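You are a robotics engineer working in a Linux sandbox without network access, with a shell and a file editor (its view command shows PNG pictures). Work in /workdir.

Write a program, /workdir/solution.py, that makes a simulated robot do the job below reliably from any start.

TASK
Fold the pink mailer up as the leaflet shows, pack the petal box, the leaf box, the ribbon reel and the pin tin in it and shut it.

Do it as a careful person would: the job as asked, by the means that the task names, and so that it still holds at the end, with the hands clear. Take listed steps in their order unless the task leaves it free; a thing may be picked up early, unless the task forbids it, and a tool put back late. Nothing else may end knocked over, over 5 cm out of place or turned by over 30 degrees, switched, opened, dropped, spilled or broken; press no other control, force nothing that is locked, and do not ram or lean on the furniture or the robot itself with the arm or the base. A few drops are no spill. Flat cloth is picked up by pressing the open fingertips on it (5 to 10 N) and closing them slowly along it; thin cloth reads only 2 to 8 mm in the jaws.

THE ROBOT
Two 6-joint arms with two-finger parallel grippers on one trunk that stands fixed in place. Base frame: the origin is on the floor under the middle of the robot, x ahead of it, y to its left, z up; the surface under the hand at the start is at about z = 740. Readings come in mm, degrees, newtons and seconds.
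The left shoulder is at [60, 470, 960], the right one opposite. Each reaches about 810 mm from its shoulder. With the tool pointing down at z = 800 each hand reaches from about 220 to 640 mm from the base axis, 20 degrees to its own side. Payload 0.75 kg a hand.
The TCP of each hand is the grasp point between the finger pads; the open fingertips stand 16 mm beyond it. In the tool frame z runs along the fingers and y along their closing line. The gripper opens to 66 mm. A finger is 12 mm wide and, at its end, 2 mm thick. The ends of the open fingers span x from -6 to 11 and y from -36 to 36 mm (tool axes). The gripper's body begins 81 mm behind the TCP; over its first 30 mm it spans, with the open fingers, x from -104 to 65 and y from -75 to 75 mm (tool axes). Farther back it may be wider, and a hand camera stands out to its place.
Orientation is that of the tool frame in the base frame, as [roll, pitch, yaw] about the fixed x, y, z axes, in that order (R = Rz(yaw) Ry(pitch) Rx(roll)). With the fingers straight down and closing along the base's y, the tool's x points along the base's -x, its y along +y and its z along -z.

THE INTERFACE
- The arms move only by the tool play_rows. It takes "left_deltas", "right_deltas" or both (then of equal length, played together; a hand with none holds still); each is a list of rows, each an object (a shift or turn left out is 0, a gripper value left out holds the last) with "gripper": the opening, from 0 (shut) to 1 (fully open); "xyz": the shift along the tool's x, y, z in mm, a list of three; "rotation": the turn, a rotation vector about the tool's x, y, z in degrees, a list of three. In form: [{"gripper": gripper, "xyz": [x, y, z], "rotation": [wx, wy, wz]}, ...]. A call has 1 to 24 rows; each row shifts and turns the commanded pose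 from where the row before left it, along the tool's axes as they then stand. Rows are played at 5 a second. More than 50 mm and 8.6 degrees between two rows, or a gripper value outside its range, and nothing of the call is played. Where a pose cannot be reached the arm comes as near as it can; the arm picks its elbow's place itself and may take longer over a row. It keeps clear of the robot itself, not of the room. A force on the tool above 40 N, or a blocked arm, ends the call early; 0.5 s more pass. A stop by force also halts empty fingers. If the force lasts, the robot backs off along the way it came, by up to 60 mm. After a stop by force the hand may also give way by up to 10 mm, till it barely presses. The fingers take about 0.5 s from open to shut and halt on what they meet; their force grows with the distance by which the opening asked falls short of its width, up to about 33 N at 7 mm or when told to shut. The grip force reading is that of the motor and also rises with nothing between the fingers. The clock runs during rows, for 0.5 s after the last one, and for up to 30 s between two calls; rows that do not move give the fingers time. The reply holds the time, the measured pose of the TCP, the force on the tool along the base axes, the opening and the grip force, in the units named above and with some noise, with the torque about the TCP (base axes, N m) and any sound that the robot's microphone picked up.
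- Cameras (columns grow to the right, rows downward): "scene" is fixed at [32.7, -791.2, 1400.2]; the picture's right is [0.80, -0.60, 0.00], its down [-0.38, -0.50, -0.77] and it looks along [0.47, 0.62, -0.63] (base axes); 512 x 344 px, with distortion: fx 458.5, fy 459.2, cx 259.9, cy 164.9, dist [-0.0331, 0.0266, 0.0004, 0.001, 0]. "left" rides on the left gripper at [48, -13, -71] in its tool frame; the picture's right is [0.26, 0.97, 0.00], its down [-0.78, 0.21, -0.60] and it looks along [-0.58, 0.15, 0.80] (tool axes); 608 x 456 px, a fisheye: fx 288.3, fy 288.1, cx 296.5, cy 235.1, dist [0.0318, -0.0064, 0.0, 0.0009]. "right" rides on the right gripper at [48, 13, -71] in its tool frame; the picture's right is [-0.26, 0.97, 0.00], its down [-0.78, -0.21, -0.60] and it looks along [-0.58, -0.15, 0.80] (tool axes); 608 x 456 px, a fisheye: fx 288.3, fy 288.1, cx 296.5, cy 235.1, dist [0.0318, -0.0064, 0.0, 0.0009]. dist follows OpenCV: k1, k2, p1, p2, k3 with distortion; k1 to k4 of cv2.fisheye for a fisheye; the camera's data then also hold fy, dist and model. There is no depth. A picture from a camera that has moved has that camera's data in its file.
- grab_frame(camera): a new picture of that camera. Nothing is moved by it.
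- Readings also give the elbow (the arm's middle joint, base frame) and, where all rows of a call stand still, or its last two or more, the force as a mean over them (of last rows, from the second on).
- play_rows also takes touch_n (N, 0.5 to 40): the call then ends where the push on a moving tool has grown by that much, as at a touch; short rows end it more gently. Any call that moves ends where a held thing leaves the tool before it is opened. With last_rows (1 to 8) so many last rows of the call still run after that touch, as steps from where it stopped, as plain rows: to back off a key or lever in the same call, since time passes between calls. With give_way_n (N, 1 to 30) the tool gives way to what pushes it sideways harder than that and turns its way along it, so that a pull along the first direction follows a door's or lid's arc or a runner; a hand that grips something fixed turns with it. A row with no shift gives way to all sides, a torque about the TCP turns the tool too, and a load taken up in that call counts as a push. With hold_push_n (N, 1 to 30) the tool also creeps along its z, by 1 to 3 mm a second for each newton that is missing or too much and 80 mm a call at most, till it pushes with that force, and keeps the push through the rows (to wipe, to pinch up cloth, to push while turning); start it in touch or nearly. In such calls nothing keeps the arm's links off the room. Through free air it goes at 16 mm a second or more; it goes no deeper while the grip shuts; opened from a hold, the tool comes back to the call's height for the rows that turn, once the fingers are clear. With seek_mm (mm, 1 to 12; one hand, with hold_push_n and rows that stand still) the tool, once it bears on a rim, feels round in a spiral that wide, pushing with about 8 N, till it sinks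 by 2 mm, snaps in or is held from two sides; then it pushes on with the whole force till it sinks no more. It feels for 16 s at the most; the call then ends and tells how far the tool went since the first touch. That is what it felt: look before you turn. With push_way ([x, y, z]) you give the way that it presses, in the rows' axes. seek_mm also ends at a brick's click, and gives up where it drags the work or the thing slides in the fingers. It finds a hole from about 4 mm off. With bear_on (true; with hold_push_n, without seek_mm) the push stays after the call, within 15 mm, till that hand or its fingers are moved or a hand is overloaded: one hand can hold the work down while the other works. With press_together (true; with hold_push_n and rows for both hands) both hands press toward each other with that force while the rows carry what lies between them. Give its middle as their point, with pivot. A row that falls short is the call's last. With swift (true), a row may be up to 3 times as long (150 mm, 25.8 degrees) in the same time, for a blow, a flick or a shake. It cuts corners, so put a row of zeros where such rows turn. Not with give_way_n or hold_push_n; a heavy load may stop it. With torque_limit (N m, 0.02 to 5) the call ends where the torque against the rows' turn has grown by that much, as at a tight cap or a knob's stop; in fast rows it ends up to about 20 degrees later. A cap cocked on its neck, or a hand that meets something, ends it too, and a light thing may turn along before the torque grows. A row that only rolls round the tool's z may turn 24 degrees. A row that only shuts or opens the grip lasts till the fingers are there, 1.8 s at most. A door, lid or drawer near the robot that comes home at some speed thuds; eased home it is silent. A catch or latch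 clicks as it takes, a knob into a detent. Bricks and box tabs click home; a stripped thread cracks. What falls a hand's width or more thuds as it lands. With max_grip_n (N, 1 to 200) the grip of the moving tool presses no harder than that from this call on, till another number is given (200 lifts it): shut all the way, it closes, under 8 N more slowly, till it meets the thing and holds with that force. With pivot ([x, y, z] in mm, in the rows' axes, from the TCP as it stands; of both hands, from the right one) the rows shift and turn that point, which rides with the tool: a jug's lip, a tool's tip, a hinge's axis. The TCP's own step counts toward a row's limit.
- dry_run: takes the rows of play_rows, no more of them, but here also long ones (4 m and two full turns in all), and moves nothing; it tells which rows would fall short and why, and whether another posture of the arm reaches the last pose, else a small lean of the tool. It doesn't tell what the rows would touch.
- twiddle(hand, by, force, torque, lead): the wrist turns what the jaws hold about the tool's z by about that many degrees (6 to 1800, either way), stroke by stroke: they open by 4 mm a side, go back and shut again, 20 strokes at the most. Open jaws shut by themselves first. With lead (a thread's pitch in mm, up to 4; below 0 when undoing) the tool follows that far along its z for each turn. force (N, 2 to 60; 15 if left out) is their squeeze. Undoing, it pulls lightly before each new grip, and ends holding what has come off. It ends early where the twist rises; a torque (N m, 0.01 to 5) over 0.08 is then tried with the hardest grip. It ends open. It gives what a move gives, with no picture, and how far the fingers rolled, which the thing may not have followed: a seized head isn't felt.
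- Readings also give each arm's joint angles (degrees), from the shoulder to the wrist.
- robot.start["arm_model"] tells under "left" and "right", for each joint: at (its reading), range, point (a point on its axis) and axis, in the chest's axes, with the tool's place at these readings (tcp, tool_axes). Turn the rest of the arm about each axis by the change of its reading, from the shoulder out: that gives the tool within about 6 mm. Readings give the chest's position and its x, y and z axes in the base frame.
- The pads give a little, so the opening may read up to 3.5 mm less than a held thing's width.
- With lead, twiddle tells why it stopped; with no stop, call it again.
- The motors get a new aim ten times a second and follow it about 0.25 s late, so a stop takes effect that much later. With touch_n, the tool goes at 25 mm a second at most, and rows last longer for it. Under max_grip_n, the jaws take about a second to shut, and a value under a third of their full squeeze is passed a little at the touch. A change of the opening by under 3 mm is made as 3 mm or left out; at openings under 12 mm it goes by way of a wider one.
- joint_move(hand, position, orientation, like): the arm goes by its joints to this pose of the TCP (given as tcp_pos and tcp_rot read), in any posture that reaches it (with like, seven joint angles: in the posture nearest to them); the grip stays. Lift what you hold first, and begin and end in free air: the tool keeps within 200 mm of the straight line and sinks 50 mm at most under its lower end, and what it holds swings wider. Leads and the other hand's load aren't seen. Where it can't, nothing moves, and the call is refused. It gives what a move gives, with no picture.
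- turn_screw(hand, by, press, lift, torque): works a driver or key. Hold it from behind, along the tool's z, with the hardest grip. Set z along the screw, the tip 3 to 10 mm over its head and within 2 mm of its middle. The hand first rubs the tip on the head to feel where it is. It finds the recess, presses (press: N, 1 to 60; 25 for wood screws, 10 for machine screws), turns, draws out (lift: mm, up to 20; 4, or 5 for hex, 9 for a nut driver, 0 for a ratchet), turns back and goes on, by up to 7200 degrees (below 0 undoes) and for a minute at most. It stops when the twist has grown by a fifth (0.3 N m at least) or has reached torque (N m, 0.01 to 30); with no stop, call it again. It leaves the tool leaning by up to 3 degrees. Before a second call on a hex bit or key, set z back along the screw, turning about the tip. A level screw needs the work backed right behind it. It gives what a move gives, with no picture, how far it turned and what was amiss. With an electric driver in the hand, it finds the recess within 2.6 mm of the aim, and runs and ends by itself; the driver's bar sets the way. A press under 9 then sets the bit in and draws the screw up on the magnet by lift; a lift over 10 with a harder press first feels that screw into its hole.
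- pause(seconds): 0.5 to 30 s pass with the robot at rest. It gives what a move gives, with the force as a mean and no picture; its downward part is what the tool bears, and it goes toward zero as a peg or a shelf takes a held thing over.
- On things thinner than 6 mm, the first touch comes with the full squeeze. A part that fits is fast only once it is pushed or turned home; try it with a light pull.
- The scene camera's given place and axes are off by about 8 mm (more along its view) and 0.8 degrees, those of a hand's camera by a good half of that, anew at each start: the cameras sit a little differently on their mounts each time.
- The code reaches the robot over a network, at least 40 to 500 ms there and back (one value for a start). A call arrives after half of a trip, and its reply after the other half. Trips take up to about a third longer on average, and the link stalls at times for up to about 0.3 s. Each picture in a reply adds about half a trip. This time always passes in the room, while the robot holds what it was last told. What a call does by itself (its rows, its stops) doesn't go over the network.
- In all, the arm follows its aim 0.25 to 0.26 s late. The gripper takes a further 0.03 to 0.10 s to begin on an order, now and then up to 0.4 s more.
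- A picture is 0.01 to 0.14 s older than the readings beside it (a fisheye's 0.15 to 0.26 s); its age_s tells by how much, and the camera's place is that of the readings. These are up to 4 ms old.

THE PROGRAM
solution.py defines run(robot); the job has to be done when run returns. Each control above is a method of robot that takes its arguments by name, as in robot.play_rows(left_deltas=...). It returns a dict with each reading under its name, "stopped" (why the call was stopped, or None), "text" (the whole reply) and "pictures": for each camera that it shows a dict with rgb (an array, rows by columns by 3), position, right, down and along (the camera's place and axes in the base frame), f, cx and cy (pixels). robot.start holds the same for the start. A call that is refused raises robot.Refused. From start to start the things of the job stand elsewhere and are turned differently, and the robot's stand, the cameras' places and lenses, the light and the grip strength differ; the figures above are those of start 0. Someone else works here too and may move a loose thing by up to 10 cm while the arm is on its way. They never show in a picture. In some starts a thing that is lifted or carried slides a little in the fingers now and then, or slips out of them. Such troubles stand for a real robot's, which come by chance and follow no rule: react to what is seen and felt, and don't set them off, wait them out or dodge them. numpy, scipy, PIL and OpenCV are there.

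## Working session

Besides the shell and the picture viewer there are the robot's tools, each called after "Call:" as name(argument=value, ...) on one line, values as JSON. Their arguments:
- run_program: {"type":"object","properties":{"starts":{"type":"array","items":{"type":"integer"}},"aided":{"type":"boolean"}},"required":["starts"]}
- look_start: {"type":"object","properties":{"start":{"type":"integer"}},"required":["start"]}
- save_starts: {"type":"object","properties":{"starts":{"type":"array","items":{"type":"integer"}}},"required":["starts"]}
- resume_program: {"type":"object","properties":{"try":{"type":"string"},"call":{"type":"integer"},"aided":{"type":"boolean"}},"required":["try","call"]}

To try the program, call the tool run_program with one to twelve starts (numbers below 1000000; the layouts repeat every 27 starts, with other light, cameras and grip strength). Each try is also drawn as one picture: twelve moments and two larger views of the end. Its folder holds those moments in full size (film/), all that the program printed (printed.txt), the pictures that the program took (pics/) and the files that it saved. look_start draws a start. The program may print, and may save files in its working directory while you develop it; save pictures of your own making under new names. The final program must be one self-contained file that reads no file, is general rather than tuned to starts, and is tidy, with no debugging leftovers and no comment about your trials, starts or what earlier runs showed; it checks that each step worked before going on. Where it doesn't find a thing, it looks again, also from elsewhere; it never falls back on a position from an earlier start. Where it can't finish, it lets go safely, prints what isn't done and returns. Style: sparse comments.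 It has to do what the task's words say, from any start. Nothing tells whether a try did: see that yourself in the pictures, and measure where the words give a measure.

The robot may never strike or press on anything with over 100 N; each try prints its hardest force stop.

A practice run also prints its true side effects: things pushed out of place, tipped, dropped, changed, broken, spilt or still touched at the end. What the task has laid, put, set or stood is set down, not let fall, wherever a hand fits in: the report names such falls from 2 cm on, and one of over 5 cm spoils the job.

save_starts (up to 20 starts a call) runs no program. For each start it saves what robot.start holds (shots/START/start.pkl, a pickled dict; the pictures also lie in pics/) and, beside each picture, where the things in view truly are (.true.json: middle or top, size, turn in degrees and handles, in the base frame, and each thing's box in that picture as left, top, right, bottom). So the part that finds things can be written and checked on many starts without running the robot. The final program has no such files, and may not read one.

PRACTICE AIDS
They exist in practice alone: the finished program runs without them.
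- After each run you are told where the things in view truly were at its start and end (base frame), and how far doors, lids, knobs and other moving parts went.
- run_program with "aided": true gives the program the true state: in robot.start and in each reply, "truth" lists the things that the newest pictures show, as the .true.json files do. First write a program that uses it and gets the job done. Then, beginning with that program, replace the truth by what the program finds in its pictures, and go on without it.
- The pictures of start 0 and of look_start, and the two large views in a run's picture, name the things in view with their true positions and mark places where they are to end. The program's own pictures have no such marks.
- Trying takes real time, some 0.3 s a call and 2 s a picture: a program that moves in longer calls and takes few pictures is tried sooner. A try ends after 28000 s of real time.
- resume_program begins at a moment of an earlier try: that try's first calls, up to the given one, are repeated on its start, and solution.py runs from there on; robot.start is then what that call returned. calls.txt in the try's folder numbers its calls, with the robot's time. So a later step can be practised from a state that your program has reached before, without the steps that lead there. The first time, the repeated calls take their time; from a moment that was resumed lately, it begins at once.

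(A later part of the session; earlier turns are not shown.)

```bash
cd /workdir && ls -la . src exp && wc -l src/*.py exp/*.py && ls runs | tail -8
```

```text
.:
total 92704
drwxr-xr-x  9 agent agent     4096 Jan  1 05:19 .
drwxr-xr-x 22 root  root      4096 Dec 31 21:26 ..
-rw-r--r--  1 agent agent     1291 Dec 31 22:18 an1.py
-rw-r--r--  1 agent agent      498 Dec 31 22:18 an2.py
-rw-r--r--  1 agent agent 21465728 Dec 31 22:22 avg.npy
-rw-r--r--  1 agent agent      484 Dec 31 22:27 build.py
-rw-r--r--  1 agent agent    70663 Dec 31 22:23 camfits.pkl
drwxr-xr-x  2 agent agent     4096 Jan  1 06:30 exp
-rw-r--r--  1 agent agent 73222923 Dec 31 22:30 fgroups.pkl
-rw-r--r--  1 agent agent     3791 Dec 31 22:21 fit0.py
-rw-r--r--  1 agent agent     3189 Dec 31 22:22 fit1.py
-rw-r--r--  1 agent agent     1576 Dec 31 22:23 fit2.py
-rw-r--r--  1 agent agent     1575 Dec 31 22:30 fit3.py
-rw-r--r--  1 agent agent     2585 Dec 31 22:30 fit4.py
-rw-r--r--  1 agent agent      786 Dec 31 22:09 mont.py
drwxr-xr-x  2 agent agent     4096 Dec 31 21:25 pics
-rw-r--r--  1 agent agent      465 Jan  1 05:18 plan.py
drwxr-xr-x 48 agent agent     4096 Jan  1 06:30 runs
drwxr-xr-x 29 agent agent     4096 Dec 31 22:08 shots
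-rw-r--r--  1 agent agent    74801 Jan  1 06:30 solution.py
drwxr-xr-x  2 agent agent     4096 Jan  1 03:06 src
drwxr-xr-x  3 agent agent     4096 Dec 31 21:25 start0
-rw-r--r--  1 agent agent      796 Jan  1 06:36 t1.py
-rw-r--r--  1 agent agent      587 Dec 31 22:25 util.py
drwxr-xr-x  2 agent agent     4096 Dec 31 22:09 v

exp:
total 192
drwxr-xr-x 2 agent agent 4096 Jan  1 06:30 .
drwxr-xr-x 9 agent agent 4096 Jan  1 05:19 ..
-rw-r--r-- 1 agent agent 2110 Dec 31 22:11 base.py
-rw-r--r-- 1 agent agent 1410 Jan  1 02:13 cal.py
-rw-r--r-- 1 agent agent 1299 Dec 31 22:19 cam.py
-rw-r--r-- 1 agent agent 2726 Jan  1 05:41 dev.py
-rw-r--r-- 1 agent agent 1230 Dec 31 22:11 e1.py
-rw-r--r-- 1 agent agent  984 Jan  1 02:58 e10.py
-rw-r--r-- 1 agent agent  346 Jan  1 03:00 e11.py
-rw-r--r-- 1 agent agent 1367 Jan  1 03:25 e12.py
-rw-r--r-- 1 agent agent  386 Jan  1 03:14 e13.py
-rw-r--r-- 1 agent agent 1514 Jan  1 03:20 e14.py
-rw-r--r-- 1 agent agent 1468 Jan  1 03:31 e15.py
-rw-r--r-- 1 agent agent 1480 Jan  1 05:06 e16.py
-rw-r--r-- 1 agent agent 1039 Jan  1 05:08 e17.py
-rw-r--r-- 1 agent agent  384 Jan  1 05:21 e18.py
-rw-r--r-- 1 agent agent  236 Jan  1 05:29 e19.py
-rw-r--r-- 1 agent agent 1782 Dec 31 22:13 e2.py
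-rw-r--r-- 1 agent agent  663 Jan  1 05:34 e20.py
-rw-r--r-- 1 agent agent  154 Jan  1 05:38 e21.py
-rw-r--r-- 1 agent agent  542 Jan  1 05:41 e22.py
-rw-r--r-- 1 agent agent 1013 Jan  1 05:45 e23.py
-rw-r--r-- 1 agent agent  736 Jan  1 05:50 e24.py
-rw-r--r-- 1 agent agent  640 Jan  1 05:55 e25.py
-rw-r--r-- 1 agent agent  469 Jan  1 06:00 e26.py
-rw-r--r-- 1 agent agent  951 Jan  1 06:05 e27.py
-rw-r--r-- 1 agent agent  792 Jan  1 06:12 e28.py
-rw-r--r-- 1 agent agent  222 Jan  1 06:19 e29.py
-rw-r--r-- 1 agent agent 1585 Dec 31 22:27 e3.py
-rw-r--r-- 1 agent agent 1559 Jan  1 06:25 e30.py
-rw-r--r-- 1 agent agent 1245 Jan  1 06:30 e31.py
-rw-r--r-- 1 agent agent  758 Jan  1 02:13 e4.py
-rw-r--r-- 1 agent agent 1025 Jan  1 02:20 e5.py
-rw-r--r-- 1 agent agent  663 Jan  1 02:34 e6.py
-rw-r--r-- 1 agent agent 1307 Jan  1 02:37 e7.py
-rw-r--r-- 1 agent agent  360 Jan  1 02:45 e8.py
-rw-r--r-- 1 agent agent  934 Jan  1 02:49 e9.py
-rw-r--r-- 1 agent agent 6008 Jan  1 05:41 f1.py
-rw-r--r-- 1 agent agent 3629 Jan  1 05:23 f2.py
-rw-r--r-- 1 agent agent 2865 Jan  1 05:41 f3.py
-rw-r--r-- 1 agent agent 3127 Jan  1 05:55 f4.py
-rw-r--r-- 1 agent agent 4598 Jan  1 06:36 f5.py
-rw-r--r-- 1 agent agent 2298 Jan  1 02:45 job0.py
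-rw-r--r-- 1 agent agent 1706 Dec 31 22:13 kin.py
-rw-r--r-- 1 agent agent 4155 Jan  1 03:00 lib.py

src:
total 56
drwxr-xr-x 2 agent agent  4096 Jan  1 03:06 .
drwxr-xr-x 9 agent agent  4096 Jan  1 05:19 ..
-rw-r--r-- 1 agent agent  5506 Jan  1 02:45 a_math.py
-rw-r--r-- 1 agent agent 11799 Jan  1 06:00 b_arms.py
-rw-r--r-- 1 agent agent  6986 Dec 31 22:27 c_model.py
-rw-r--r-- 1 agent agent  6038 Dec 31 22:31 d_calib.py
-rw-r--r-- 1 agent agent  3084 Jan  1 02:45 e_space.py
-rw-r--r-- 1 agent agent  3976 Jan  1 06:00 g_moves.py
-rw-r--r-- 1 agent agent  1560 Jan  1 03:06 h_folds.py
   173 src/a_math.py
   261 src/b_arms.py
   144 src/c_model.py
   126 src/d_calib.py
    73 src/e_space.py
    87 src/g_moves.py
    41 src/h_folds.py
    41 exp/base.py
    23 exp/cal.py
    21 exp/cam.py
    46 exp/dev.py
    24 exp/e1.py
    20 exp/e10.py
     5 exp/e11.py
    18 exp/e12.py
     6 exp/e13.py
    23 exp/e14.py
    20 exp/e15.py
    21 exp/e16.py
    16 exp/e17.py
     7 exp/e18.py
     3 exp/e19.py
    27 exp/e2.py
    11 exp/e20.py
     3 exp/e21.py
     8 exp/e22.py
    17 exp/e23.py
    11 exp/e24.py
     8 exp/e25.py
     6 exp/e26.py
     9 exp/e27.py
    10 exp/e28.py
     3 exp/e29.py
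    24 exp/e3.py
    19 exp/e30.py
    16 exp/e31.py
    10 exp/e4.py
    19 exp/e5.py
    12 exp/e6.py
    23 exp/e7.py
     6 exp/e8.py
    16 exp/e9.py
    89 exp/f1.py
    53 exp/f2.py
    45 exp/f3.py
    52 exp/f4.py
    75 exp/f5.py
    30 exp/job0.py
    31 exp/kin.py
    71 exp/lib.py
  1903 total
040_start17
041_start17
042_start17
043_start17
044_start17
045_start17
046_start17
047_start17
```

```bash
cd /workdir && cat src/a_math.py src/b_arms.py
```

```text
"""Folds the pink mailer, packs the four things in it and shuts it. Lengths in mm, angles in degrees."""
import cv2
import numpy as np
from scipy.ndimage import gaussian_filter1d, map_coordinates
from scipy.optimize import least_squares
from scipy.spatial import ConvexHull
from scipy.spatial.transform import Rotation

EX, EY, EZ = np.eye(3)
HANDS = ('left', 'right')
SIDE = {'left': 1.0, 'right': -1.0}
TABLE = 740.0


class Failed(Exception):
    pass


def vec(*v):
    return np.array(v, float)


def norm(v):
    return float(np.linalg.norm(v))


def unit(v):
    return np.asarray(v, float) / norm(v)


def sin(a):
    return np.sin(np.radians(a))


def cos(a):
    return np.cos(np.radians(a))


def wrap(a, period=360):
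    return (a + period / 2) % period - period / 2


def heading(v):
    return float(np.degrees(np.arctan2(v[1], v[0])))


def rot_x(a):
    c, s = cos(a), sin(a)
    return np.array([[1, 0, 0], [0, c, -s], [0, s, c]])


def rot_y(a):
    c, s = cos(a), sin(a)
    return np.array([[c, 0, s], [0, 1, 0], [-s, 0, c]])


def rot_z(a):
    c, s = cos(a), sin(a)
    return np.array([[c, -s, 0], [s, c, 0], [0, 0, 1]])


def rot(v):
    return cv2.Rodrigues(np.radians(np.asarray(v, float)))[0]


def rotvec(R):
    return Rotation.from_matrix(R).as_rotvec(degrees=True)


def frame(z, x=None, y=None):
    z = unit(z)
    y = unit(np.cross(z, x)) if y is None else unit(np.cross(z, np.cross(y, z)))
    return np.stack([np.cross(y, z), y, z], 1)


def blend(a, b, t):
    return a[0] + (b[0] - a[0]) * t, a[1] @ rot(rotvec(a[1].T @ b[1]) * t)


# ---------------------------------------------------------------- kinematics

UPPER = vec(59.55, 0, 300)
FOREARM, WRIST_TO_TCP = 300.0, 199.7
LOW = vec(-175, -104, 2, -175, -105, -175)
HIGH = vec(175, 70, 178, 175, 126, 175)
TOOL = rot_y(90)


def shoulder(hand):
    return vec(60, 470 * SIDE[hand], 960)


def chain(hand, q):
    m, base = -SIDE[hand], shoulder(hand)
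    waist = rot_z(m * q[0])
    elbow = base + waist @ rot_y(q[1]) @ UPPER
    fore = waist @ rot_y(q[1] + q[2] - 90)
    wrist = elbow + fore[:, 0] * FOREARM
    rolled = fore @ rot_x(m * q[3])
    bent = rolled @ rot_y(q[4])
    R = bent @ rot_x(m * q[5]) @ TOOL
    axes = np.array([m * EZ, waist[:, 1], waist[:, 1], m * fore[:, 0], rolled[:, 1], m * bent[:, 0]])
    return wrist + R[:, 2] * WRIST_TO_TCP, R, axes, np.array([base, base, elbow, wrist, wrist, wrist])


def forward(hand, q):
    return chain(hand, q)[:2]


def jacobian(hand, q, point=None):
    p, _, axes, points = chain(hand, q)
    return np.vstack([np.cross(axes, (p if point is None else point) - points).T, axes.T])


def inverse(hand, p, R, near=None):
    m, w = -SIDE[hand], p - R[:, 2] * WRIST_TO_TCP - shoulder(hand)
    upper, lean = norm(UPPER), heading(UPPER[[2, 0]])
    c = (w @ w - upper ** 2 - FOREARM ** 2) / (2 * upper * FOREARM)
    if abs(c) > 1:
        return None
    bend = np.degrees(np.arccos(c))
    lift = heading([w[2], norm(w[:2])]) - heading([upper + FOREARM * c, FOREARM * sin(bend)]) - lean
    M = (rot_z(heading(w)) @ rot_y(lift + bend + lean - 90)).T @ R @ TOOL.T
    q = vec(m * heading(w), lift, bend + lean, m * heading([-M[2, 0], M[1, 0]]),
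            np.degrees(np.arccos(np.clip(M[0, 0], -1, 1))), m * heading([M[0, 2], M[0, 1]]))
    if near is None:
        return q
    both = [q, q * [1, 1, 1, 1, -1, 1] + [0, 0, 0, 180, 0, 180]]
    for s in both:
        s[[3, 5]] = near[[3, 5]] + wrap(s[[3, 5]] - near[[3, 5]])
    return min(both, key=lambda s: np.abs(s - near)[3:].sum())


# ---------------------------------------------------------------- cameras

class Camera:
    def __init__(self, picture):
        self.rgb = np.ascontiguousarray(picture['rgb'][..., :3])
        self.p = np.array(picture['position'], float)
        u, _, v = np.linalg.svd(np.stack([picture['right'], picture['down'], picture['along']], 1))
        self.R = u @ v
        self.f = vec(picture['f'], picture.get('fy', picture['f']))
        self.c = vec(picture['cx'], picture['cy'])
        self.k = np.array(picture.get('dist', [0] * 5), float)
        self.fisheye = picture.get('model') == 'fisheye'
        self.size = vec(self.rgb.shape[1], self.rgb.shape[0])

    def project(self, points):
        X, k = (points - self.p) @ self.R, self.k
        r = np.hypot(X[..., 0], X[..., 1]) + 1e-9
        if self.fisheye:
            t = np.arctan2(r, X[..., 2])
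            u = np.minimum(t * t, 2.5)
            return X[..., :2] * (t * (1 + u * (k[0] + u * (k[1] + u * (k[2] + u * k[3])))) / r)[..., None] * self.f + self.c
        z = np.maximum(X[..., 2], r * 0.7)
        x, y = X[..., 0] / z, X[..., 1] / z
        u = x * x + y * y
        g = 1 + u * (k[0] + u * (k[1] + u * k[4]))
        return np.stack([x * g + 2 * k[2] * x * y + k[3] * (u + 2 * x * x),
                         y * g + k[2] * (u + 2 * y * y) + 2 * k[3] * x * y], -1) * self.f + self.c

    def ray(self, pixels):
        d, k = (np.asarray(pixels, float) - self.c) / self.f, self.k
        t = r = np.linalg.norm(d, axis=-1) + 1e-9
        for _ in range(8):
            u = t * t
            t = r / (1 + u * (k[0] + u * (k[1] + u * (k[2] + u * k[3] if self.fisheye else k[4]))))
        a = t if self.fisheye else np.arctan(t)
        return np.concatenate([d * (np.sin(a) / r)[..., None], np.cos(a)[..., None]], -1) @ self.R.T

    def on_plane(self, pixels, z):
        d = self.ray(pixels)
        return self.p + d * ((z - self.p[2]) / np.minimum(d[..., 2], -1e-3))[..., None]


# ---------------------------------------------------------------- arms

TIP = vec(3.4, 0, 16)
OPEN = 66.0
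STIFFNESS = vec(60, 265, 227, 10, 37, 10.4)


def read_pose(reply, hand):
    return vec(*reply[hand + '_tcp_pos']), Rotation.from_euler('xyz', reply[hand + '_tcp_rot'], degrees=True).as_matrix()


class Droop:
    """Learns how far each joint rests from its command: a constant, gravity, friction and a local remainder."""

    def __init__(self):
        self.x = np.array([[0] * 6, [0, 0.6, 0.4, 0, 0, 0], [0.3, 0.47, 0.33, 0.2, 0.05, 0.2], [0] * 6], float).T
        self.P = np.array([np.diag(vec(0.15, a, 0.15, 0.12) ** 2) for a in (0.01, 0.2, 0.25, 1, 0.6, 1)])

    @staticmethod
    def terms(hand, q, lag):
        p, R = forward(hand, q)
        lever = -jacobian(hand, q, p + R @ vec(-20, 0, -110))[2] / 300
        return np.stack([np.ones(6), lever, -lag, np.ones(6)], 1)

    def forget(self, turn):
        keep = np.exp(-np.abs(turn).max() / 10)
        self.x[:, 3] *= keep
        self.P[:, 3] *= keep
        self.P[:, :, 3] *= keep
        self.P[:, 3, 3] += (1 - keep ** 2) * 0.12 ** 2

    def learn(self, terms, miss, valid):
        for j in np.flatnonzero(valid & (np.abs(miss) < 1.5)):
            self.P[j, 3, 3] += 0.05 ** 2
            gain = self.P[j] @ terms[j] / (terms[j] @ self.P[j] @ terms[j] + 0.05 ** 2)
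            self.x[j] += gain * miss[j]
            self.P[j] -= np.outer(gain, terms[j] @ self.P[j])


class Arm:
    """One arm. Its poses are those of the point between the fingertips, corrected by the calibration."""
    adrift = False

    def __init__(self, hand, start):
        self.hand, self.side = hand, SIDE[hand]
        self.offset = np.zeros(6)
        self.read(start)
        camera = Camera(start['pictures'][hand])
        p, R = self.reading
        self.mount = R.T @ (camera.p - p), R.T @ camera.R
        self.droop = Droop()
        self.grip = self.width
        self.anchor(self.reading)

    def read(self, reply):
        self.reading = read_pose(reply, self.hand)
        rough = np.delete(np.array(reply[self.hand + '_joint angles'], float), 2)
        p, R = forward(self.hand, rough)
        J = jacobian(self.hand, rough) * np.r_[[np.pi / 180] * 3, 1, 1, 1][:, None]
        weight = vec(10, 10, 10, 25, 25, 25)
        miss = np.r_[self.reading[0] - p, rotvec(self.reading[1] @ R.T)]
        A = J * weight[:, None]
        self.q = rough + np.linalg.solve(A.T @ A + np.eye(6) * 25 ** 2, A.T @ (miss * weight))
        self.width = reply[self.hand + '_grip_width']
        self.force = vec(*reply[self.hand + '_ft_force'])

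    def anchor(self, pose):
        self.command = pose
        self.aim = self.q.copy()
        self.lag = np.zeros(6)
        self.push = np.zeros(3)
        self.lever = 0.0

    def sag(self, q):
        return (Droop.terms(self.hand, q, self.lag) * self.droop.x).sum(1)

    def learn(self, before):
        miss = self.q - self.aim
        dragged = ((self.q - before) * self.lag > 0.06) | (miss * self.lag < 0)
        self.droop.learn(Droop.terms(self.hand, self.aim, self.lag), miss, dragged & (np.abs(self.lag) > 0.95))

    def pose_at(self, q):
        p, R = forward(self.hand, q + self.offset)
        return p + R @ TIP, R

    def pose(self):
        return self.pose_at(self.q)

    def target(self):
        return self.pose_at(self.aim)

    def joints_for(self, p, R, near=None):
        q = inverse(self.hand, p - R @ TIP, R, None if near is None else near + self.offset)
        if q is None:
            return None
        q = q - self.offset
        return q if (q > LOW + 3).all() and (q < HIGH - 3).all() and q[2] > 22 else None

    def place_camera(self, camera, q):
        p, R = forward(self.hand, q + self.offset)
        camera.p, camera.R = p + R @ self.mount[0], R @ self.mount[1]

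    def command_for(self, q, push):
        """The pose to ask for to get to joints q: ahead of them by the joints' friction and by the push wanted."""
        self.lag = np.clip(self.lag + (q - self.aim) / 0.12, -1, 1)
        self.droop.forget(q - self.aim)
        self.aim, self.push = q, push
        p, R = self.pose_at(q)
        torque = jacobian(self.hand, q, p + R[:, 1] * self.lever)[:3].T @ push / 1000
        return forward(self.hand, q - self.sag(q) + np.degrees(torque / STIFFNESS))

    def row(self, pose, grip):
        (p0, R0), (p, R) = self.command, pose
        row = {'xyz': (R0.T @ (p - p0)).tolist(), 'rotation': rotvec(R0.T @ R).tolist()}
        if abs(grip - self.grip) > 0.01:
            row['gripper'] = float(np.clip(grip / OPEN, 0, 1))
        self.command, self.grip = pose, grip
        return row

    def line(self, poses, speed=100, grip=None, push=None):
        """Steps of 0.2 s along straight lines through the poses."""
        steps, q, a = [], self.aim, self.target()
        for b in poses:
            b = np.asarray(b[0], float), a[1] if b[1] is None else b[1]
            n = max(norm(b[0] - a[0]) / (0.2 * speed), norm(rotvec(a[1].T @ b[1])) / min(6.5, 1.5 + 0.05 * speed))
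            n, t = max(1, int(np.ceil(n - 0.01))), 0.0
            while t < 1 - 1e-6:
                dt = min(1 / n, 1 - t)
                while True:
                    new = self.joints_for(*blend(a, b, t + dt), q)
                    if new is None:
                        raise Failed(f'the {self.hand} arm cannot reach {np.round(b[0])}')
                    if np.abs(new - q).max() < 11 or dt < 0.02 / n:
                        break
                    dt /= 2
                q, t = new, t + dt
                steps.append(q)
            a = b
        last = ([self.aim] + steps)[-2]
        if np.abs(q - last).max() > 0.5:
            steps[-1:] = [last + (q - last) * t for t in (0.6, 0.88, 1)]
        return self.dress(steps, grip, push)

    def follow(self, stations, speed=45):
        """Steps through stations of pose, opening and push, all three changing evenly."""
        steps, (a, grip, push), q = [], (self.target(), self.grip, self.push), self.aim
        for b, new_grip, new_push in stations:
            n = max(1, int(np.ceil(max(norm(b[0] - a[0]) / (0.2 * speed), norm(rotvec(a[1].T @ b[1])) / 4, abs(new_grip - grip) / 8))))
            for t in np.arange(1, n + 1) / n:
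                q = self.joints_for(*blend(a, b, t), q)
                if q is None:
                    raise Failed(f'the {self.hand} arm cannot reach {np.round(b[0])}')
                steps.append((q, grip + (new_grip - grip) * t, push + (new_push - push) * t))
            a, grip, push = b, new_grip, new_push
        return steps

    def swing(self, goal, speed=150, grip=None):
        """Steps along a straight line in the joints."""
        path = [self.pose_at(self.aim + (goal - self.aim) * t) for t in np.linspace(0, 1, 13)]
        n = max(max(norm(b[0] - a[0]) / (0.2 * speed), norm(rotvec(a[1].T @ b[1])) / 6.5) for a, b in zip(path, path[1:]))
        n = max(1, int(np.ceil(max(n * 12, np.abs(goal - self.aim).max() / 10))))
        share = np.r_[np.arange(1, n), n - 0.4, n - 0.12, n] / n
        return self.dress([self.aim + (goal - self.aim) * t for t in share], grip, None)

    def dress(self, steps, grip, push):
        push = self.push if push is None else np.asarray(push, float)
        return [(q, self.grip if grip is None else grip, self.push + (push - self.push) * (i + 1) / len(steps))
                for i, q in enumerate(steps)]

    def stay(self, n=1, grip=None, push=None):
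        return self.dress([self.aim] * n, grip, push)


class Body:
    """Both arms and the cameras."""

    def __init__(self, robot):
        self.robot = robot
        self.arms = {hand: Arm(hand, robot.start) for hand in HANDS}
        self.left, self.right = self.arms['left'], self.arms['right']
        self.reply = robot.start

    def take(self, reply):
        self.reply = reply
        for arm in self.arms.values():
            arm.read(reply)

    def jump(self, arm, q):
        p, R = forward(arm.hand, q)
        angles = Rotation.from_matrix(R).as_euler('xyz', degrees=True)
        self.take(self.robot.joint_move(hand=arm.hand, position=p.tolist(), orientation=angles.tolist(),
                                        like=np.insert(q, 2, 0).tolist()))
        arm.anchor((p, R))
        arm.adrift = False

    def play(self, plans, rest=0, free=False, **options):
        """Plays the arms' steps together. False if the robot ended the move early."""
        before, aims = {arm: arm.q for arm in plans}, []
        for i in range(max(len(steps) for steps in plans.values()) + rest):
            steps = {arm: steps[min(i, len(steps) - 1)] for arm, steps in plans.items()}
            aims.append({arm: (arm.command_for(q, push), grip) for arm, (q, grip, push) in steps.items()})
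        while aims:
            rows, done = {arm: [] for arm in aims[0]}, []
            for aim in aims:
                legs = {arm: (arm.command, pose) for arm, (pose, _) in aim.items()}
                parts = 1 + int(max(max(norm(b[0] - a[0]) / 49, norm(rotvec(a[1].T @ b[1])) / 8.4) for a, b in legs.values()))
                if len(done) + parts > 24:
                    break
                done += [done[-1] + 1 if done else 1] * parts
                for arm, (a, b) in legs.items():
                    rows[arm] += [arm.row(blend(a, b, (k + 1) / parts), aim[arm][1]) for k in range(parts)]
            self.take(self.robot.play_rows(**{arm.hand + '_deltas': r for arm, r in rows.items()}, **options))
            stop = self.reply['stopped'] or ''
            if 'left the tool' in stop:
                # A stop sets both arms' commands to where they are, which is known only roughly.
                idle = {arm: (arm.command, arm.grip) for arm in self.arms.values() if arm not in rows}
                aims = [{**aim, **idle} for aim in aims[min(done[int(stop.split()[3]) - 1], len(aims) - 1):]]
                for arm in self.arms.values():
                    arm.command, arm.adrift = arm.reading, True
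                for arm in rows:
                    arm.grip = -1.0
            elif stop or any('out of reach' in key for key in self.reply):
                print('STOP', self.reply['stopped'], [(k, v) for k, v in self.reply.items() if 'out of reach' in k])
                for arm in self.arms.values() if stop else plans:
                    arm.anchor(arm.reading)
                    arm.adrift = True
                return False
            else:
                aims = aims[done[-1]:]
        for arm in plans if free else ():
            if not arm.adrift:
                arm.learn(before[arm])
        return True

    def move(self, arm, p, R=None, speed=100, grip=None, push=None, **options):
        return self.play({arm: arm.line([(p, R)], speed, grip, push)}, **options)

    def settle(self, *arms, within=1.2, tries=4):
        """Works off what the joints' friction has left of the way to the target."""
        for _ in range(tries):
            plans = {}
            for arm in arms:
                if norm(arm.pose()[0] - arm.target()[0]) < within:
                    continue
                miss = arm.aim - arm.q
                lever = np.linalg.norm(jacobian(arm.hand, arm.q)[:3], axis=0) * np.pi / 180
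                off = np.abs(miss) * np.maximum(lever, 1) > 0.4 * within
                arm.lag = np.where(off, np.sign(miss), arm.lag)
                plans[arm] = arm.stay(1)
            if not plans:
                break
            self.play(plans, free=True)

    def picture(self, name):
        camera = Camera(self.robot.grab_frame(camera=name)['pictures'][name])
        if name in self.arms:
            camera.arm, camera.q = self.arms[name], self.arms[name].q.copy()
            camera.arm.place_camera(camera, camera.q)
        return camera
```

```bash
cd /workdir && cat src/c_model.py src/d_calib.py src/e_space.py src/g_moves.py src/h_folds.py
```

```text
# ---------------------------------------------------------------- the mailer

# The mailer's frame: origin in the middle of the floor, x to the right, y toward the lid, z up.
CARD = 2.8
HALF_L, HALF_W, EAR_X, WALL_H, LID_L, WING_X = 88.3, 54.5, 85.0, 52.8, 105.4, 77.3


def mirrored(points):
    return [(-x, y) for x, y in reversed(points)]


def make_panels():
    """Name: parent, a point and the axis of its crease, outline on the flat blank, cut edges."""
    notch = [(10.3 * cos(a), -107.7 + 10.3 * sin(a)) for a in (180, 135, 90, 45, 0)]
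    flap = [(72.6, 212.7), (72.6, 240), (70.1, 249), (63, 256.9), (52, 260.5)]
    slots = [edge for x in (-81.8, 81.8) for y in (-28.6, 28.6) for edge in (
        [(x - 2.2, y - 10.5), (x - 2.2, y + 10.5)], [(x + 2.2, y + 10.5), (x + 2.2, y - 10.5)],
        [(x + 1.5, y - 11.4), (x - 1.5, y - 11.4)], [(x - 1.5, y + 11.4), (x + 1.5, y + 11.4)])]
    rim = [(-85, -107.7)] + notch + [(85, -107.7)]
    panels = {
        'floor': (None, None, None, [(-88.3, -54.5), (88.3, -54.5), (88.3, 54.5), (-88.3, 54.5)], slots),
        'front': ('floor', (0, -54.5), -EX, rim + [(85, -54.5), (-85, -54.5)], [rim]),
        'back': ('floor', (0, 54.5), EX, [(-85, 54.5), (85, 54.5), (85, 107.3), (-85, 107.3)], []),
        'lid': ('back', (0, 107.3), EX, [(-77.3, 107.3), (77.3, 107.3), (77.3, 212.7), (-77.3, 212.7)], []),
        'flap': ('lid', (0, 212.7), EX, flap + mirrored(flap), [flap + mirrored(flap)])}
    ear = [(85, 58), (131, 58), (135.5, 62), (135.5, 89.5), (110, 104), (85, 105.4)]
    front_ear = [(x, -y) for x, y in reversed(ear)]
    wing = [(77.3, 108.5), (84, 111), (91.6, 115), (100.1, 122.4), (110, 135), (121, 154), (121.1, 191.5), (77.3, 206.7)]
    outer = [(88.3, -56), (141.4, -56), (141.4, 56), (88.3, 56)]
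    inner = [(148.1, -51.7), (199.4, -48.9), (199.4, 48.9), (148.1, 51.7)]
    for name, parent, x, outline, cuts in (
            ('front ear', 'front', 85, front_ear, [front_ear]),
            ('back ear', 'back', 85, ear, [ear]),
            ('wing', 'lid', 77.3, wing, [wing[1:]]),
            ('outer', 'floor', 88.3, outer, [outer[:2], outer[2:]]),
            ('top', 'outer', 141.4, [(141.4, -52), (148.1, -51.7), (148.1, 51.7), (141.4, 52)], []),
            ('inner', 'top', 148.1, inner, [inner[:2] + [(199.4, -41)], [(199.4, -15), (199.4, 15)], [(199.4, 41)] + inner[2:]])):
        own = parent in ('outer', 'top')
        panels['right ' + name] = ('right ' * own + parent, (x, 0), -EY, outline, cuts)
        panels['left ' + name] = ('left ' * own + parent, (-x, 0), EY, mirrored(outline), [mirrored(c) for c in cuts])
    return panels


def edge_samples(cuts, spacing=4.0):
    points, normals = [], []
    for cut in cuts:
        for a, b in zip(np.array(cut[:-1], float), np.array(cut[1:], float)):
            n, t = max(1, int(norm(b - a) / spacing)), unit(b - a)
            points += [np.r_[a + (b - a) * (i + 0.5) / n, 0] for i in range(n)]
            normals += [vec(t[1], -t[0], 0)] * n
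    return np.reshape(points, (-1, 3)), np.reshape(normals, (-1, 3))


PANELS = make_panels()
CREASES = [name for name in PANELS if name != 'floor']
EDGES = {name: edge_samples(panel[4]) for name, panel in PANELS.items()}
FLAT_POINTS, FLAT_NORMALS = (np.concatenate([e[i] for e in EDGES.values()]) for i in (0, 1))


class Mailer:
    def __init__(self, x, y, yaw):
        self.state = dict.fromkeys(CREASES, 0.0)
        self.state.update(x=x, y=y, yaw=yaw)

    def frames(self, **changes):
        """For each panel, the turn and shift that take it from the flat blank to where it is."""
        s = {**self.state, **changes}
        out = {'floor': (rot_z(s['yaw']), vec(s['x'], s['y'], TABLE + CARD / 2))}
        for name in CREASES:
            parent, point, axis = PANELS[name][:3]
            R, p = out[parent]
            turn, point = rot(axis * s[name]), vec(*point, 0)
            out[name] = R @ turn, p + R @ (point - turn @ point)
        return out

    @property
    def R(self):
        return rot_z(self.state['yaw'])

    def at(self, x, y, z=0.0):
        """The world's point for a point in the mailer's frame; z counts from the table."""
        return self.R @ vec(x, y, z) + vec(self.state['x'], self.state['y'], TABLE)

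    def local(self, p):
        return (p - self.at(0, 0)) @ self.R


# ---------------------------------------------------------------- edges in pictures

def prepare(camera):
    if hasattr(camera, 'pink'):
        return
    rgb = camera.rgb.astype(np.float32)
    camera.light = rgb.sum(-1)
    camera.pink = np.maximum(rgb[..., 0] - rgb[..., 1], 0)
    dark = (cv2.blur(camera.light, (3, 3)) < 130).astype(np.uint8)
    camera.hidden = cv2.dilate(cv2.erode(dark, np.ones((13, 13))), np.ones((19, 19)))


def find_edges(camera, points, tangents, normals, reach):
    """Searches across each projected edge point for the place where pink ends."""
    prepare(camera)
    uv = camera.project(points)
    t = camera.project(points + tangents) - uv
    n = np.stack([t[:, 1], -t[:, 0]], 1) / (np.linalg.norm(t, axis=1)[:, None] + 1e-9)
    n *= np.sign(((camera.project(points + normals) - uv) * n).sum(1))[:, None]
    s = np.arange(-reach - 4, reach + 4.01, 0.5)
    grid = (uv[:, None] + n[:, None] * s[None, :, None]).transpose(2, 0, 1)[::-1]
    pink, light = (map_coordinates(image, grid, order=1) for image in (camera.pink, camera.light))
    drop = -gaussian_filter1d(pink, 1.5, axis=1, order=1)
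    k = (drop * np.exp(-0.5 * (s / (0.9 * reach)) ** 2))[:, 6:-6].argmax(1) + 6
    i = np.arange(len(points))
    before, peak, after = drop[i, k - 1], drop[i, k], drop[i, k + 1]
    found = uv + n * (s[k] + 0.5 * np.clip((before - after) / (2 * (before - 2 * peak + after) - 1e-9), -1, 1))[:, None]
    ok = (pink[i, k - 5] > 0.06 * light[i, k - 5]) & (peak > 1.5) & (peak >= np.maximum(before, after))
    ok &= np.minimum(pink[i, k + 2], pink[i, k + 5]) < 0.55 * pink[i, k - 5]
    ok &= (found > 4).all(1) & (found < camera.size - 5).all(1)
    ok &= map_coordinates(camera.hidden, found.T[::-1], order=0, cval=1) == 0
    return found, n, ok


def flat_edges(state):
    R = rot_z(state[2])
    normals = FLAT_NORMALS @ R.T
    return FLAT_POINTS @ R.T + vec(state[0], state[1], TABLE + CARD), np.cross(EZ, normals), normals


def solve(residuals, x, prior, spread, scale, rounds=4):
    """Robust least squares with a Gaussian prior; gives the solution, its residuals and its covariance."""
    x = x.copy()
    for _ in range(rounds):
        r = residuals(x)
        J = np.stack([(residuals(x + 0.02 * e) - r) / 0.02 for e in np.eye(len(x))], 1)
        step = np.zeros(len(x))
        for _ in range(3):
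            w = 1 / (scale ** 2 + (r + J @ step) ** 2)
            H = J.T @ (J * w[:, None]) + np.diag(spread ** -2.0)
            step = -np.linalg.solve(H, J.T @ (w * r) + (x - prior) / spread ** 2)
        x += step
        if np.abs(step).max() < 0.3:
            break
    return x, residuals(x), np.linalg.inv(H)


# ---------------------------------------------------------------- finding the blank, calibrating the arms

def pink_mask(rgb):
    r, g, b = cv2.blur(rgb.astype(np.float32), (3, 3)).transpose(2, 0, 1)
    light = r + g + b
    return (r - g > 0.055 * light) & (g > 0.45 * r) & (b > 0.82 * g) & (light > 130)


def green_mask(rgb):
    r, g, b = cv2.blur(rgb.astype(np.float32), (3, 3)).transpose(2, 0, 1)
    return (g - r > 0.02 * (r + g + b)) & (g > b)


def top_view(camera, image, xs, ys, z=TABLE):
    X, Y = np.meshgrid(xs, ys, indexing='ij')
    uv = camera.project(np.stack([X, Y, np.full_like(X, z)], -1)).astype(np.float32)
    return cv2.remap(image, uv[..., 0], uv[..., 1], cv2.INTER_LINEAR)


def match_blank(cameras, yaws, middle, reach, cell=5.0):
    """The place and turn at which the flat blank best covers pink and leaves the table green."""
    half = int(300 / cell)
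    xs, ys = (c + cell * np.arange(-half - int(reach / cell), half + int(reach / cell) + 1) for c in middle[:2])
    evidence = sum(top_view(c, pink_mask(c.rgb).astype(np.float32) - green_mask(c.rgb), xs, ys) for c in cameras)
    best = (-np.inf,)
    for yaw in yaws:
        shape = np.zeros((2 * half + 1, 2 * half + 1), np.uint8)
        for panel in PANELS.values():
            corners = np.array(panel[3]) @ rot_z(yaw)[:2, :2].T / cell + half
            cv2.fillPoly(shape, [np.round(corners[:, ::-1] * 16).astype(np.int32)], 1, shift=4)
        shape = 2.0 * shape - cv2.dilate(shape, np.ones((9, 9)))
        _, score, _, (j, i) = cv2.minMaxLoc(cv2.matchTemplate(evidence, shape.astype(np.float32), cv2.TM_CCORR))
        best = max(best, (score * cell ** 2, xs[i + half], ys[j + half], float(yaw)))
    return best[0], vec(*best[1:])


def align_camera(camera, blank):
    """Finds the flat blank's edges in one picture by moving the camera freely until they fit."""
    _, seen = match_blank([camera], blank[2] + np.arange(-18, 19, 2), blank, 60, 4.0)
    turn = rot_z(blank[2] - seen[2])
    p = turn @ (camera.p - vec(*seen[:2], 0)) + vec(*blank[:2], 0)
    R, x = turn @ camera.R, np.zeros(6)
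    camera.p, camera.R = p, R
    points, tangents, normals = flat_edges(blank)
    for reach in (30, 20, 12, 8, 5, 3):
        found, n, ok = find_edges(camera, points, tangents, normals, reach)

        def residuals(x):
            camera.p, camera.R = p + x[:3], rot(x[3:]) @ R
            return ((camera.project(points[ok]) - found[ok]) * n[ok]).sum(1)

        if ok.sum() < 50:
            return False
        x, r, _ = solve(residuals, x, np.zeros(6), vec(15, 15, 15, 4, 4, 4), reach / 6)
    good = np.abs(r) < 1
    keep = np.flatnonzero(ok)[good]
    camera.matches = keep, found[keep], n[keep]
    return good.mean() > 0.8 and good.sum() > 60


def finger_edges(width):
    """Points, tangents and inward points along the open fingers' outlines, in the tool's frame."""
    lines = (((-1.5, 0, 16.1), (-23.0, 5.9, -44.1), np.linspace(0.03, 1, 14)),
             ((8.3, 2.3, 16.1), (16.5, 19.4, -24.1), np.linspace(0.05, 1, 14)),
             ((-1.5, 0, 16.1), (8.3, 0, 16.1), np.linspace(0.2, 0.8, 5)))
    rows = []
    for mirror in (vec(1, 1, 1), vec(1, -1, 1)):
        for a, b, shares in lines:
            a, b, inside = ((vec(*v) + EY * width / 2) * mirror for v in (a, b, (4, 3, -4)))
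            t = unit(b - a)
            rows += [(p, t, inside + t * ((p - inside) @ t)) for p in a + (b - a) * shares[:, None]]
    return np.array(rows).transpose(1, 0, 2)


def fit_mount(arm, cameras):
    """Where the hand's camera really sits, from how it sees the hand's own fingers."""
    (p, R), x = arm.mount, np.zeros(6)
    points, tangents, inside = finger_edges(arm.width)
    camera, i = cameras[0], np.arange(len(points))
    for other in cameras:
        prepare(other)
    light = np.mean([other.light for other in cameras], 0)

    def seen(x, points):
        camera.p, camera.R = p + x[:3], rot(x[3:]) @ R
        return camera.project(points)

    for reach in (50, 40, 25, 15, 8, 4, 3):
        uv = seen(x, points)
        t = seen(x, points + tangents) - uv
        n = np.stack([t[:, 1], -t[:, 0]], 1) / np.linalg.norm(t, axis=1)[:, None]
        n *= np.sign(((uv - seen(x, inside)) * n).sum(1))[:, None]
        s = np.arange(-reach - 3, reach + 3.01, 0.5)
        v = map_coordinates(light, (uv[:, None] + n[:, None] * s[None, :, None]).transpose(2, 0, 1)[::-1], order=1, mode='nearest')
        rise = gaussian_filter1d(v, 1.5, axis=1, order=1)
        k = (rise / (np.roll(v, 5, 1) + 30) * np.exp(-0.5 * (s / reach) ** 2))[:, 6:-6].argmax(1) + 6
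        k += np.stack([rise[i, k + j] for j in range(-2, 3)], 1).argmax(1) - 2
        before, peak, after = rise[i, k - 1], rise[i, k], rise[i, k + 1]
        found = uv + n * (s[k] + 0.5 * np.clip((before - after) / (2 * (before - 2 * peak + after) - 1e-9), -1, 1))[:, None]
        x, r, _ = solve(lambda x: ((seen(x, points) - found) * n).sum(1)[peak > 5] / 2, x, np.zeros(6),
                        vec(4, 4, 5, 0.3, 0.3, 0.3), reach / 10)
    arm.mount = p + x[:3], rot(x[3:]) @ R
    return float(np.median(np.abs(r)) * 2)


def fit_arms(arms, cameras, blank, mounts):
    """Joint offsets, camera mounts and the blank's place from the edges found in all pictures."""
    def residuals(x):
        for arm, mount, own in zip(arms, mounts, (x[3:15], x[15:])):
            arm.offset = own[:6].copy()
            arm.mount = mount[0] + own[6:9], rot(own[9:]) @ mount[1]
        points, out = flat_edges(x[:3])[0], []
        for camera in cameras:
            camera.arm.place_camera(camera, camera.q)
            keep, found, n = camera.matches
            out.append(((camera.project(points[keep]) - found) * n).sum(1) / 6)
        return np.concatenate(out)

    prior = np.r_[blank, np.zeros(24)]
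    spread = np.r_[30, 30, 5, [1, 1, 1, 3, 3, 6, 0.3, 0.3, 0.3, 0.25, 0.25, 0.25] * 2]
    x = prior
    for scale in (3, 0.6, 0.2):
        x, r, _ = solve(residuals, x, prior, spread, scale, 6)
    return x[:3], float(np.median(np.abs(r)) * 6)


# ---------------------------------------------------------------- room for the hands

PLATE_X, PLATE_Z = 185.0, 875.0


def box_corners(xs, ys, zs):
    return np.array([(x, y, z) for x in xs for y in ys for z in zs], float) - TIP


def solid(corners):
    return corners, np.unique(ConvexHull(corners).equations.round(4), axis=0)


FINGER = np.array([(-1.5, 0, 16), (8.3, 0, 16), (-1.5, 2.3, 16), (8.3, 2.3, 16), (-31, 8, -65), (-31, 30, -65),
                   (28, 6, -45), (28, 26, -45), (-31, 8, -81), (28, 8, -81), (-31, 32, -81), (28, 32, -81)]) - TIP
FINGERS = solid(FINGER), solid(FINGER * (1, -1, 1))
CASING = [solid(box_corners(*spans)) for spans in (
    ((-40, 32), (-75, 75), (-81, -125)), ((-122, -40), (-24, 24), (-87, -153)),
    ((32, 67), (-28, 28), (-78, -112)), ((-42, 42), (-45, 45), (-125, -235)))]


def casing_points():
    steps = np.linspace(0, 1, 6)
    weights = np.array([[a * b * c for a in (1 - u, u) for b in (1 - v, v) for c in (1 - w, w)]
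                        for u in steps for v in steps for w in steps if {u, v, w} & {0, 1}])
    return np.concatenate([weights @ corners for corners, _ in CASING])


CASING_POINTS = casing_points()


def hand_points(pose, width):
    finger = np.concatenate([FINGER, (FINGER[:4] + FINGER[8:]) / 2, (3 * FINGER[:4] + FINGER[8:]) / 4]) + EY * width / 2
    return np.concatenate([CASING_POINTS, finger, finger * (1, -1, 1)]) @ pose[1].T + pose[0]


def gaps(pose, width, points):
    """About how far the points are from the fingers and from the rest of the hand."""
    local = (points - pose[0]) @ pose[1]
    local = local[np.abs(local - (0, 0, -120)).max(1) < 170]

    def gap(planes, points):
        return (points @ planes[:, :3].T + planes[:, 3]).max(1).min(initial=50)

    return (min(gap(planes, local - EY * s * width / 2) for (_, planes), s in zip(FINGERS, (1, -1))),
            min(gap(planes, local) for _, planes in CASING))


def panel_points(outline, spacing=8.0):
    outline = np.array(outline, np.float32)
    low, high = outline.min(0), outline.max(0)
    grid = [(x, y) for x in np.arange(low[0] + 3, high[0], spacing) for y in np.arange(low[1] + 3, high[1], spacing)]
    inside = [(x, y, 0) for x, y in grid if cv2.pointPolygonTest(outline, (float(x), float(y)), False) > 0]
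    return np.concatenate([inside, edge_samples([list(outline) + [outline[0]]], spacing / 2)[0]])


SURFACES = {name: panel_points(panel[3]) for name, panel in PANELS.items()}


def mailer_points(mailer, without=(), **changes):
    return np.concatenate([SURFACES[name] @ R.T + p for name, (R, p) in mailer.frames(**changes).items() if name not in without])


def plate_gap(arm, q, width):
    points = hand_points((forward(arm.hand, q)[0], forward(arm.hand, q)[1]), width) + forward(arm.hand, q)[1] @ TIP
    return np.maximum(points[:, 0] - PLATE_X, points[:, 2] - PLATE_Z).min()


def leaning(toward, angle, camera):
    """The tool pointing down, its wrist leaning toward one direction and its camera on the side of another."""
    return frame(-unit(toward) * sin(angle) - EZ * cos(angle), x=camera)


# ---------------------------------------------------------------- moving about

class Mover:
    """Takes the hands from place to place, clear of the mailer, the things, the leaflet and each other."""

    def __init__(self, robot):
        self.body = Body(robot)
        self.arms = self.left, self.right = self.body.left, self.body.right
        self.mailer = None
        self.things = {}
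        self.table_edge, self.leaflet = 250.0, 540.0

    def other(self, arm):
        return self.right if arm is self.left else self.left

    def obstacles(self, arm):
        other = self.other(arm)
        return (mailer_points(self.mailer) if self.mailer else np.zeros((0, 3))), hand_points(other.pose(), other.width)

    def room(self, arm, q, width, obstacles):
        """The least room that the hand has in this posture, beyond the margins that it needs."""
        pose = arm.pose_at(q)
        points = hand_points(pose, width)
        height = points[:, 2] - TABLE
        return min(min(gaps(pose, width, obstacles[0])) - 6, min(gaps(pose, width, obstacles[1])) - 20,
                   height.min() - 30, plate_gap(arm, q, width) - 5, (self.leaflet + 0.55 * height - points[:, 0]).min() - 15)

    def home(self, arm):
        return arm.joints_for(vec(310, 370 * arm.side, 950), frame(-EZ, x=-EX))

    def route(self, arm, goal, width):
        """Postures to swing through on the way to the goal."""
        obstacles, start = self.obstacles(arm), arm.aim
        width = max(width, arm.width)

        def room(a, b):
            n = 2 + int(np.abs(b - a).max() / 4)
            return min(self.room(arm, a + (b - a) * t, width, obstacles) for t in np.linspace(0, 1, n))

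        def exits(q):
            p, R = arm.pose_at(q)
            found = [arm.joints_for(p + shift, R, q) for shift in (
                EZ * 50, -R[:, 2] * 70 + EZ * 20, vec(0, 90 * arm.side, 70), vec(-20, 170 * arm.side, 90), EZ * 150)]
            return [f for f in found if f is not None]

        need = min(0, self.room(arm, start, width, obstacles), self.room(arm, goal, width, obstacles)) - 1
        if room(start, goal) >= need:
            return [goal]
        outs = [[]] + [[q] for q in exits(start) if room(start, q) >= need]
        ins = [[]] + [[q] for q in exits(goal) if room(q, goal) >= need]
        for via in ([], [self.home(arm)]):
            for a, b in sorted(((a, b) for a in range(len(outs)) for b in range(len(ins))), key=sum):
                middle = ([start] + outs[a])[-1:] + via + (ins[b] + [goal])[:1]
                if all(room(u, v) >= need for u, v in zip(middle, middle[1:])):
                    return outs[a] + via + ins[b] + [goal]
        raise Failed(f'the {arm.hand} hand finds no clear way')

    def swing(self, arm, goal, grip=None):
        grip = arm.grip if grip is None else grip
        if arm.adrift:
            self.body.jump(arm, arm.q - arm.sag(arm.q))
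        for q in self.route(arm, goal, grip):
            if not self.body.play({arm: arm.swing(q, 200, grip)}, free=True):
                raise Failed(f'the {arm.hand} hand was stopped on its way')

    def travel(self, arm, p, R, grip=None):
        q = arm.joints_for(p, R)
        if q is None:
            raise Failed(f'the {arm.hand} arm cannot reach {np.round(p)}')
        self.swing(arm, q, grip)

    def park(self, arm):
        self.swing(arm, self.home(arm))

    def withdraw(self, arm, shift, grip=None):
        self.body.play({arm: arm.stay(2, push=np.zeros(3), grip=grip)})
        self.body.move(arm, arm.target()[0] + shift, speed=80)

    def press(self, arm, p, R, force, above=45):
        """Sets the shut fingertips on a point and leans on it."""
        self.travel(arm, p + EZ * above, R, 0)
        self.body.move(arm, p + EZ * 8, speed=80, free=True)
        self.body.settle(arm, within=2)
        self.body.play({arm: arm.line([(p - EZ, R)], 25, push=-EZ * min(force, 3))})
        self.body.play({arm: arm.stay(3, push=-EZ * force)})


# ---------------------------------------------------------------- folding

class Crease:
    """The plane across a crease at one place along it. Angles count from the panel's flat position."""

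    def __init__(self, mailer, name, along, camera=1):
        parent, point, axis = PANELS[name][:3]
        R, p = mailer.frames()[parent]
        self.origin = R @ (vec(*point, 0) + np.abs(axis) * along) + p
        self.axis, self.up = R @ axis, R[:, 2]
        self.out = np.cross(self.up, self.axis)
        self.camera = self.axis * camera

    def ray(self, angle):
        return self.out * cos(angle) + self.up * sin(angle)

    def at(self, angle, radius, under=0.0):
        return self.origin + self.ray(angle) * radius + self.ray(angle - 90) * under

    def plane(self, p):
        return vec((p - self.origin) @ self.out, (p - self.origin) @ self.up)

    def tool(self, angle):
        return frame(-self.ray(angle), x=self.camera)

    def outer_finger(self, p, angle, width):
        """The pose, with the wrist toward that angle, that has the outer fingertip at p."""
        return p + self.ray(angle + 90) * width / 2, self.tool(angle)


def ease(arm, poses, width=OPEN):
    """How far the arm stays from its limits along these poses; below zero it cannot follow them."""
    least, q = 40.0, None
    for pose in poses:
        q = arm.joints_for(*pose, q)
        if q is None:
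            return -50.0
        least = min(least, (q - LOW).min() - 8, (HIGH - q).min() - 8, q[2] - 30, q[4] - 14, plate_gap(arm, q, width))
    return least
```

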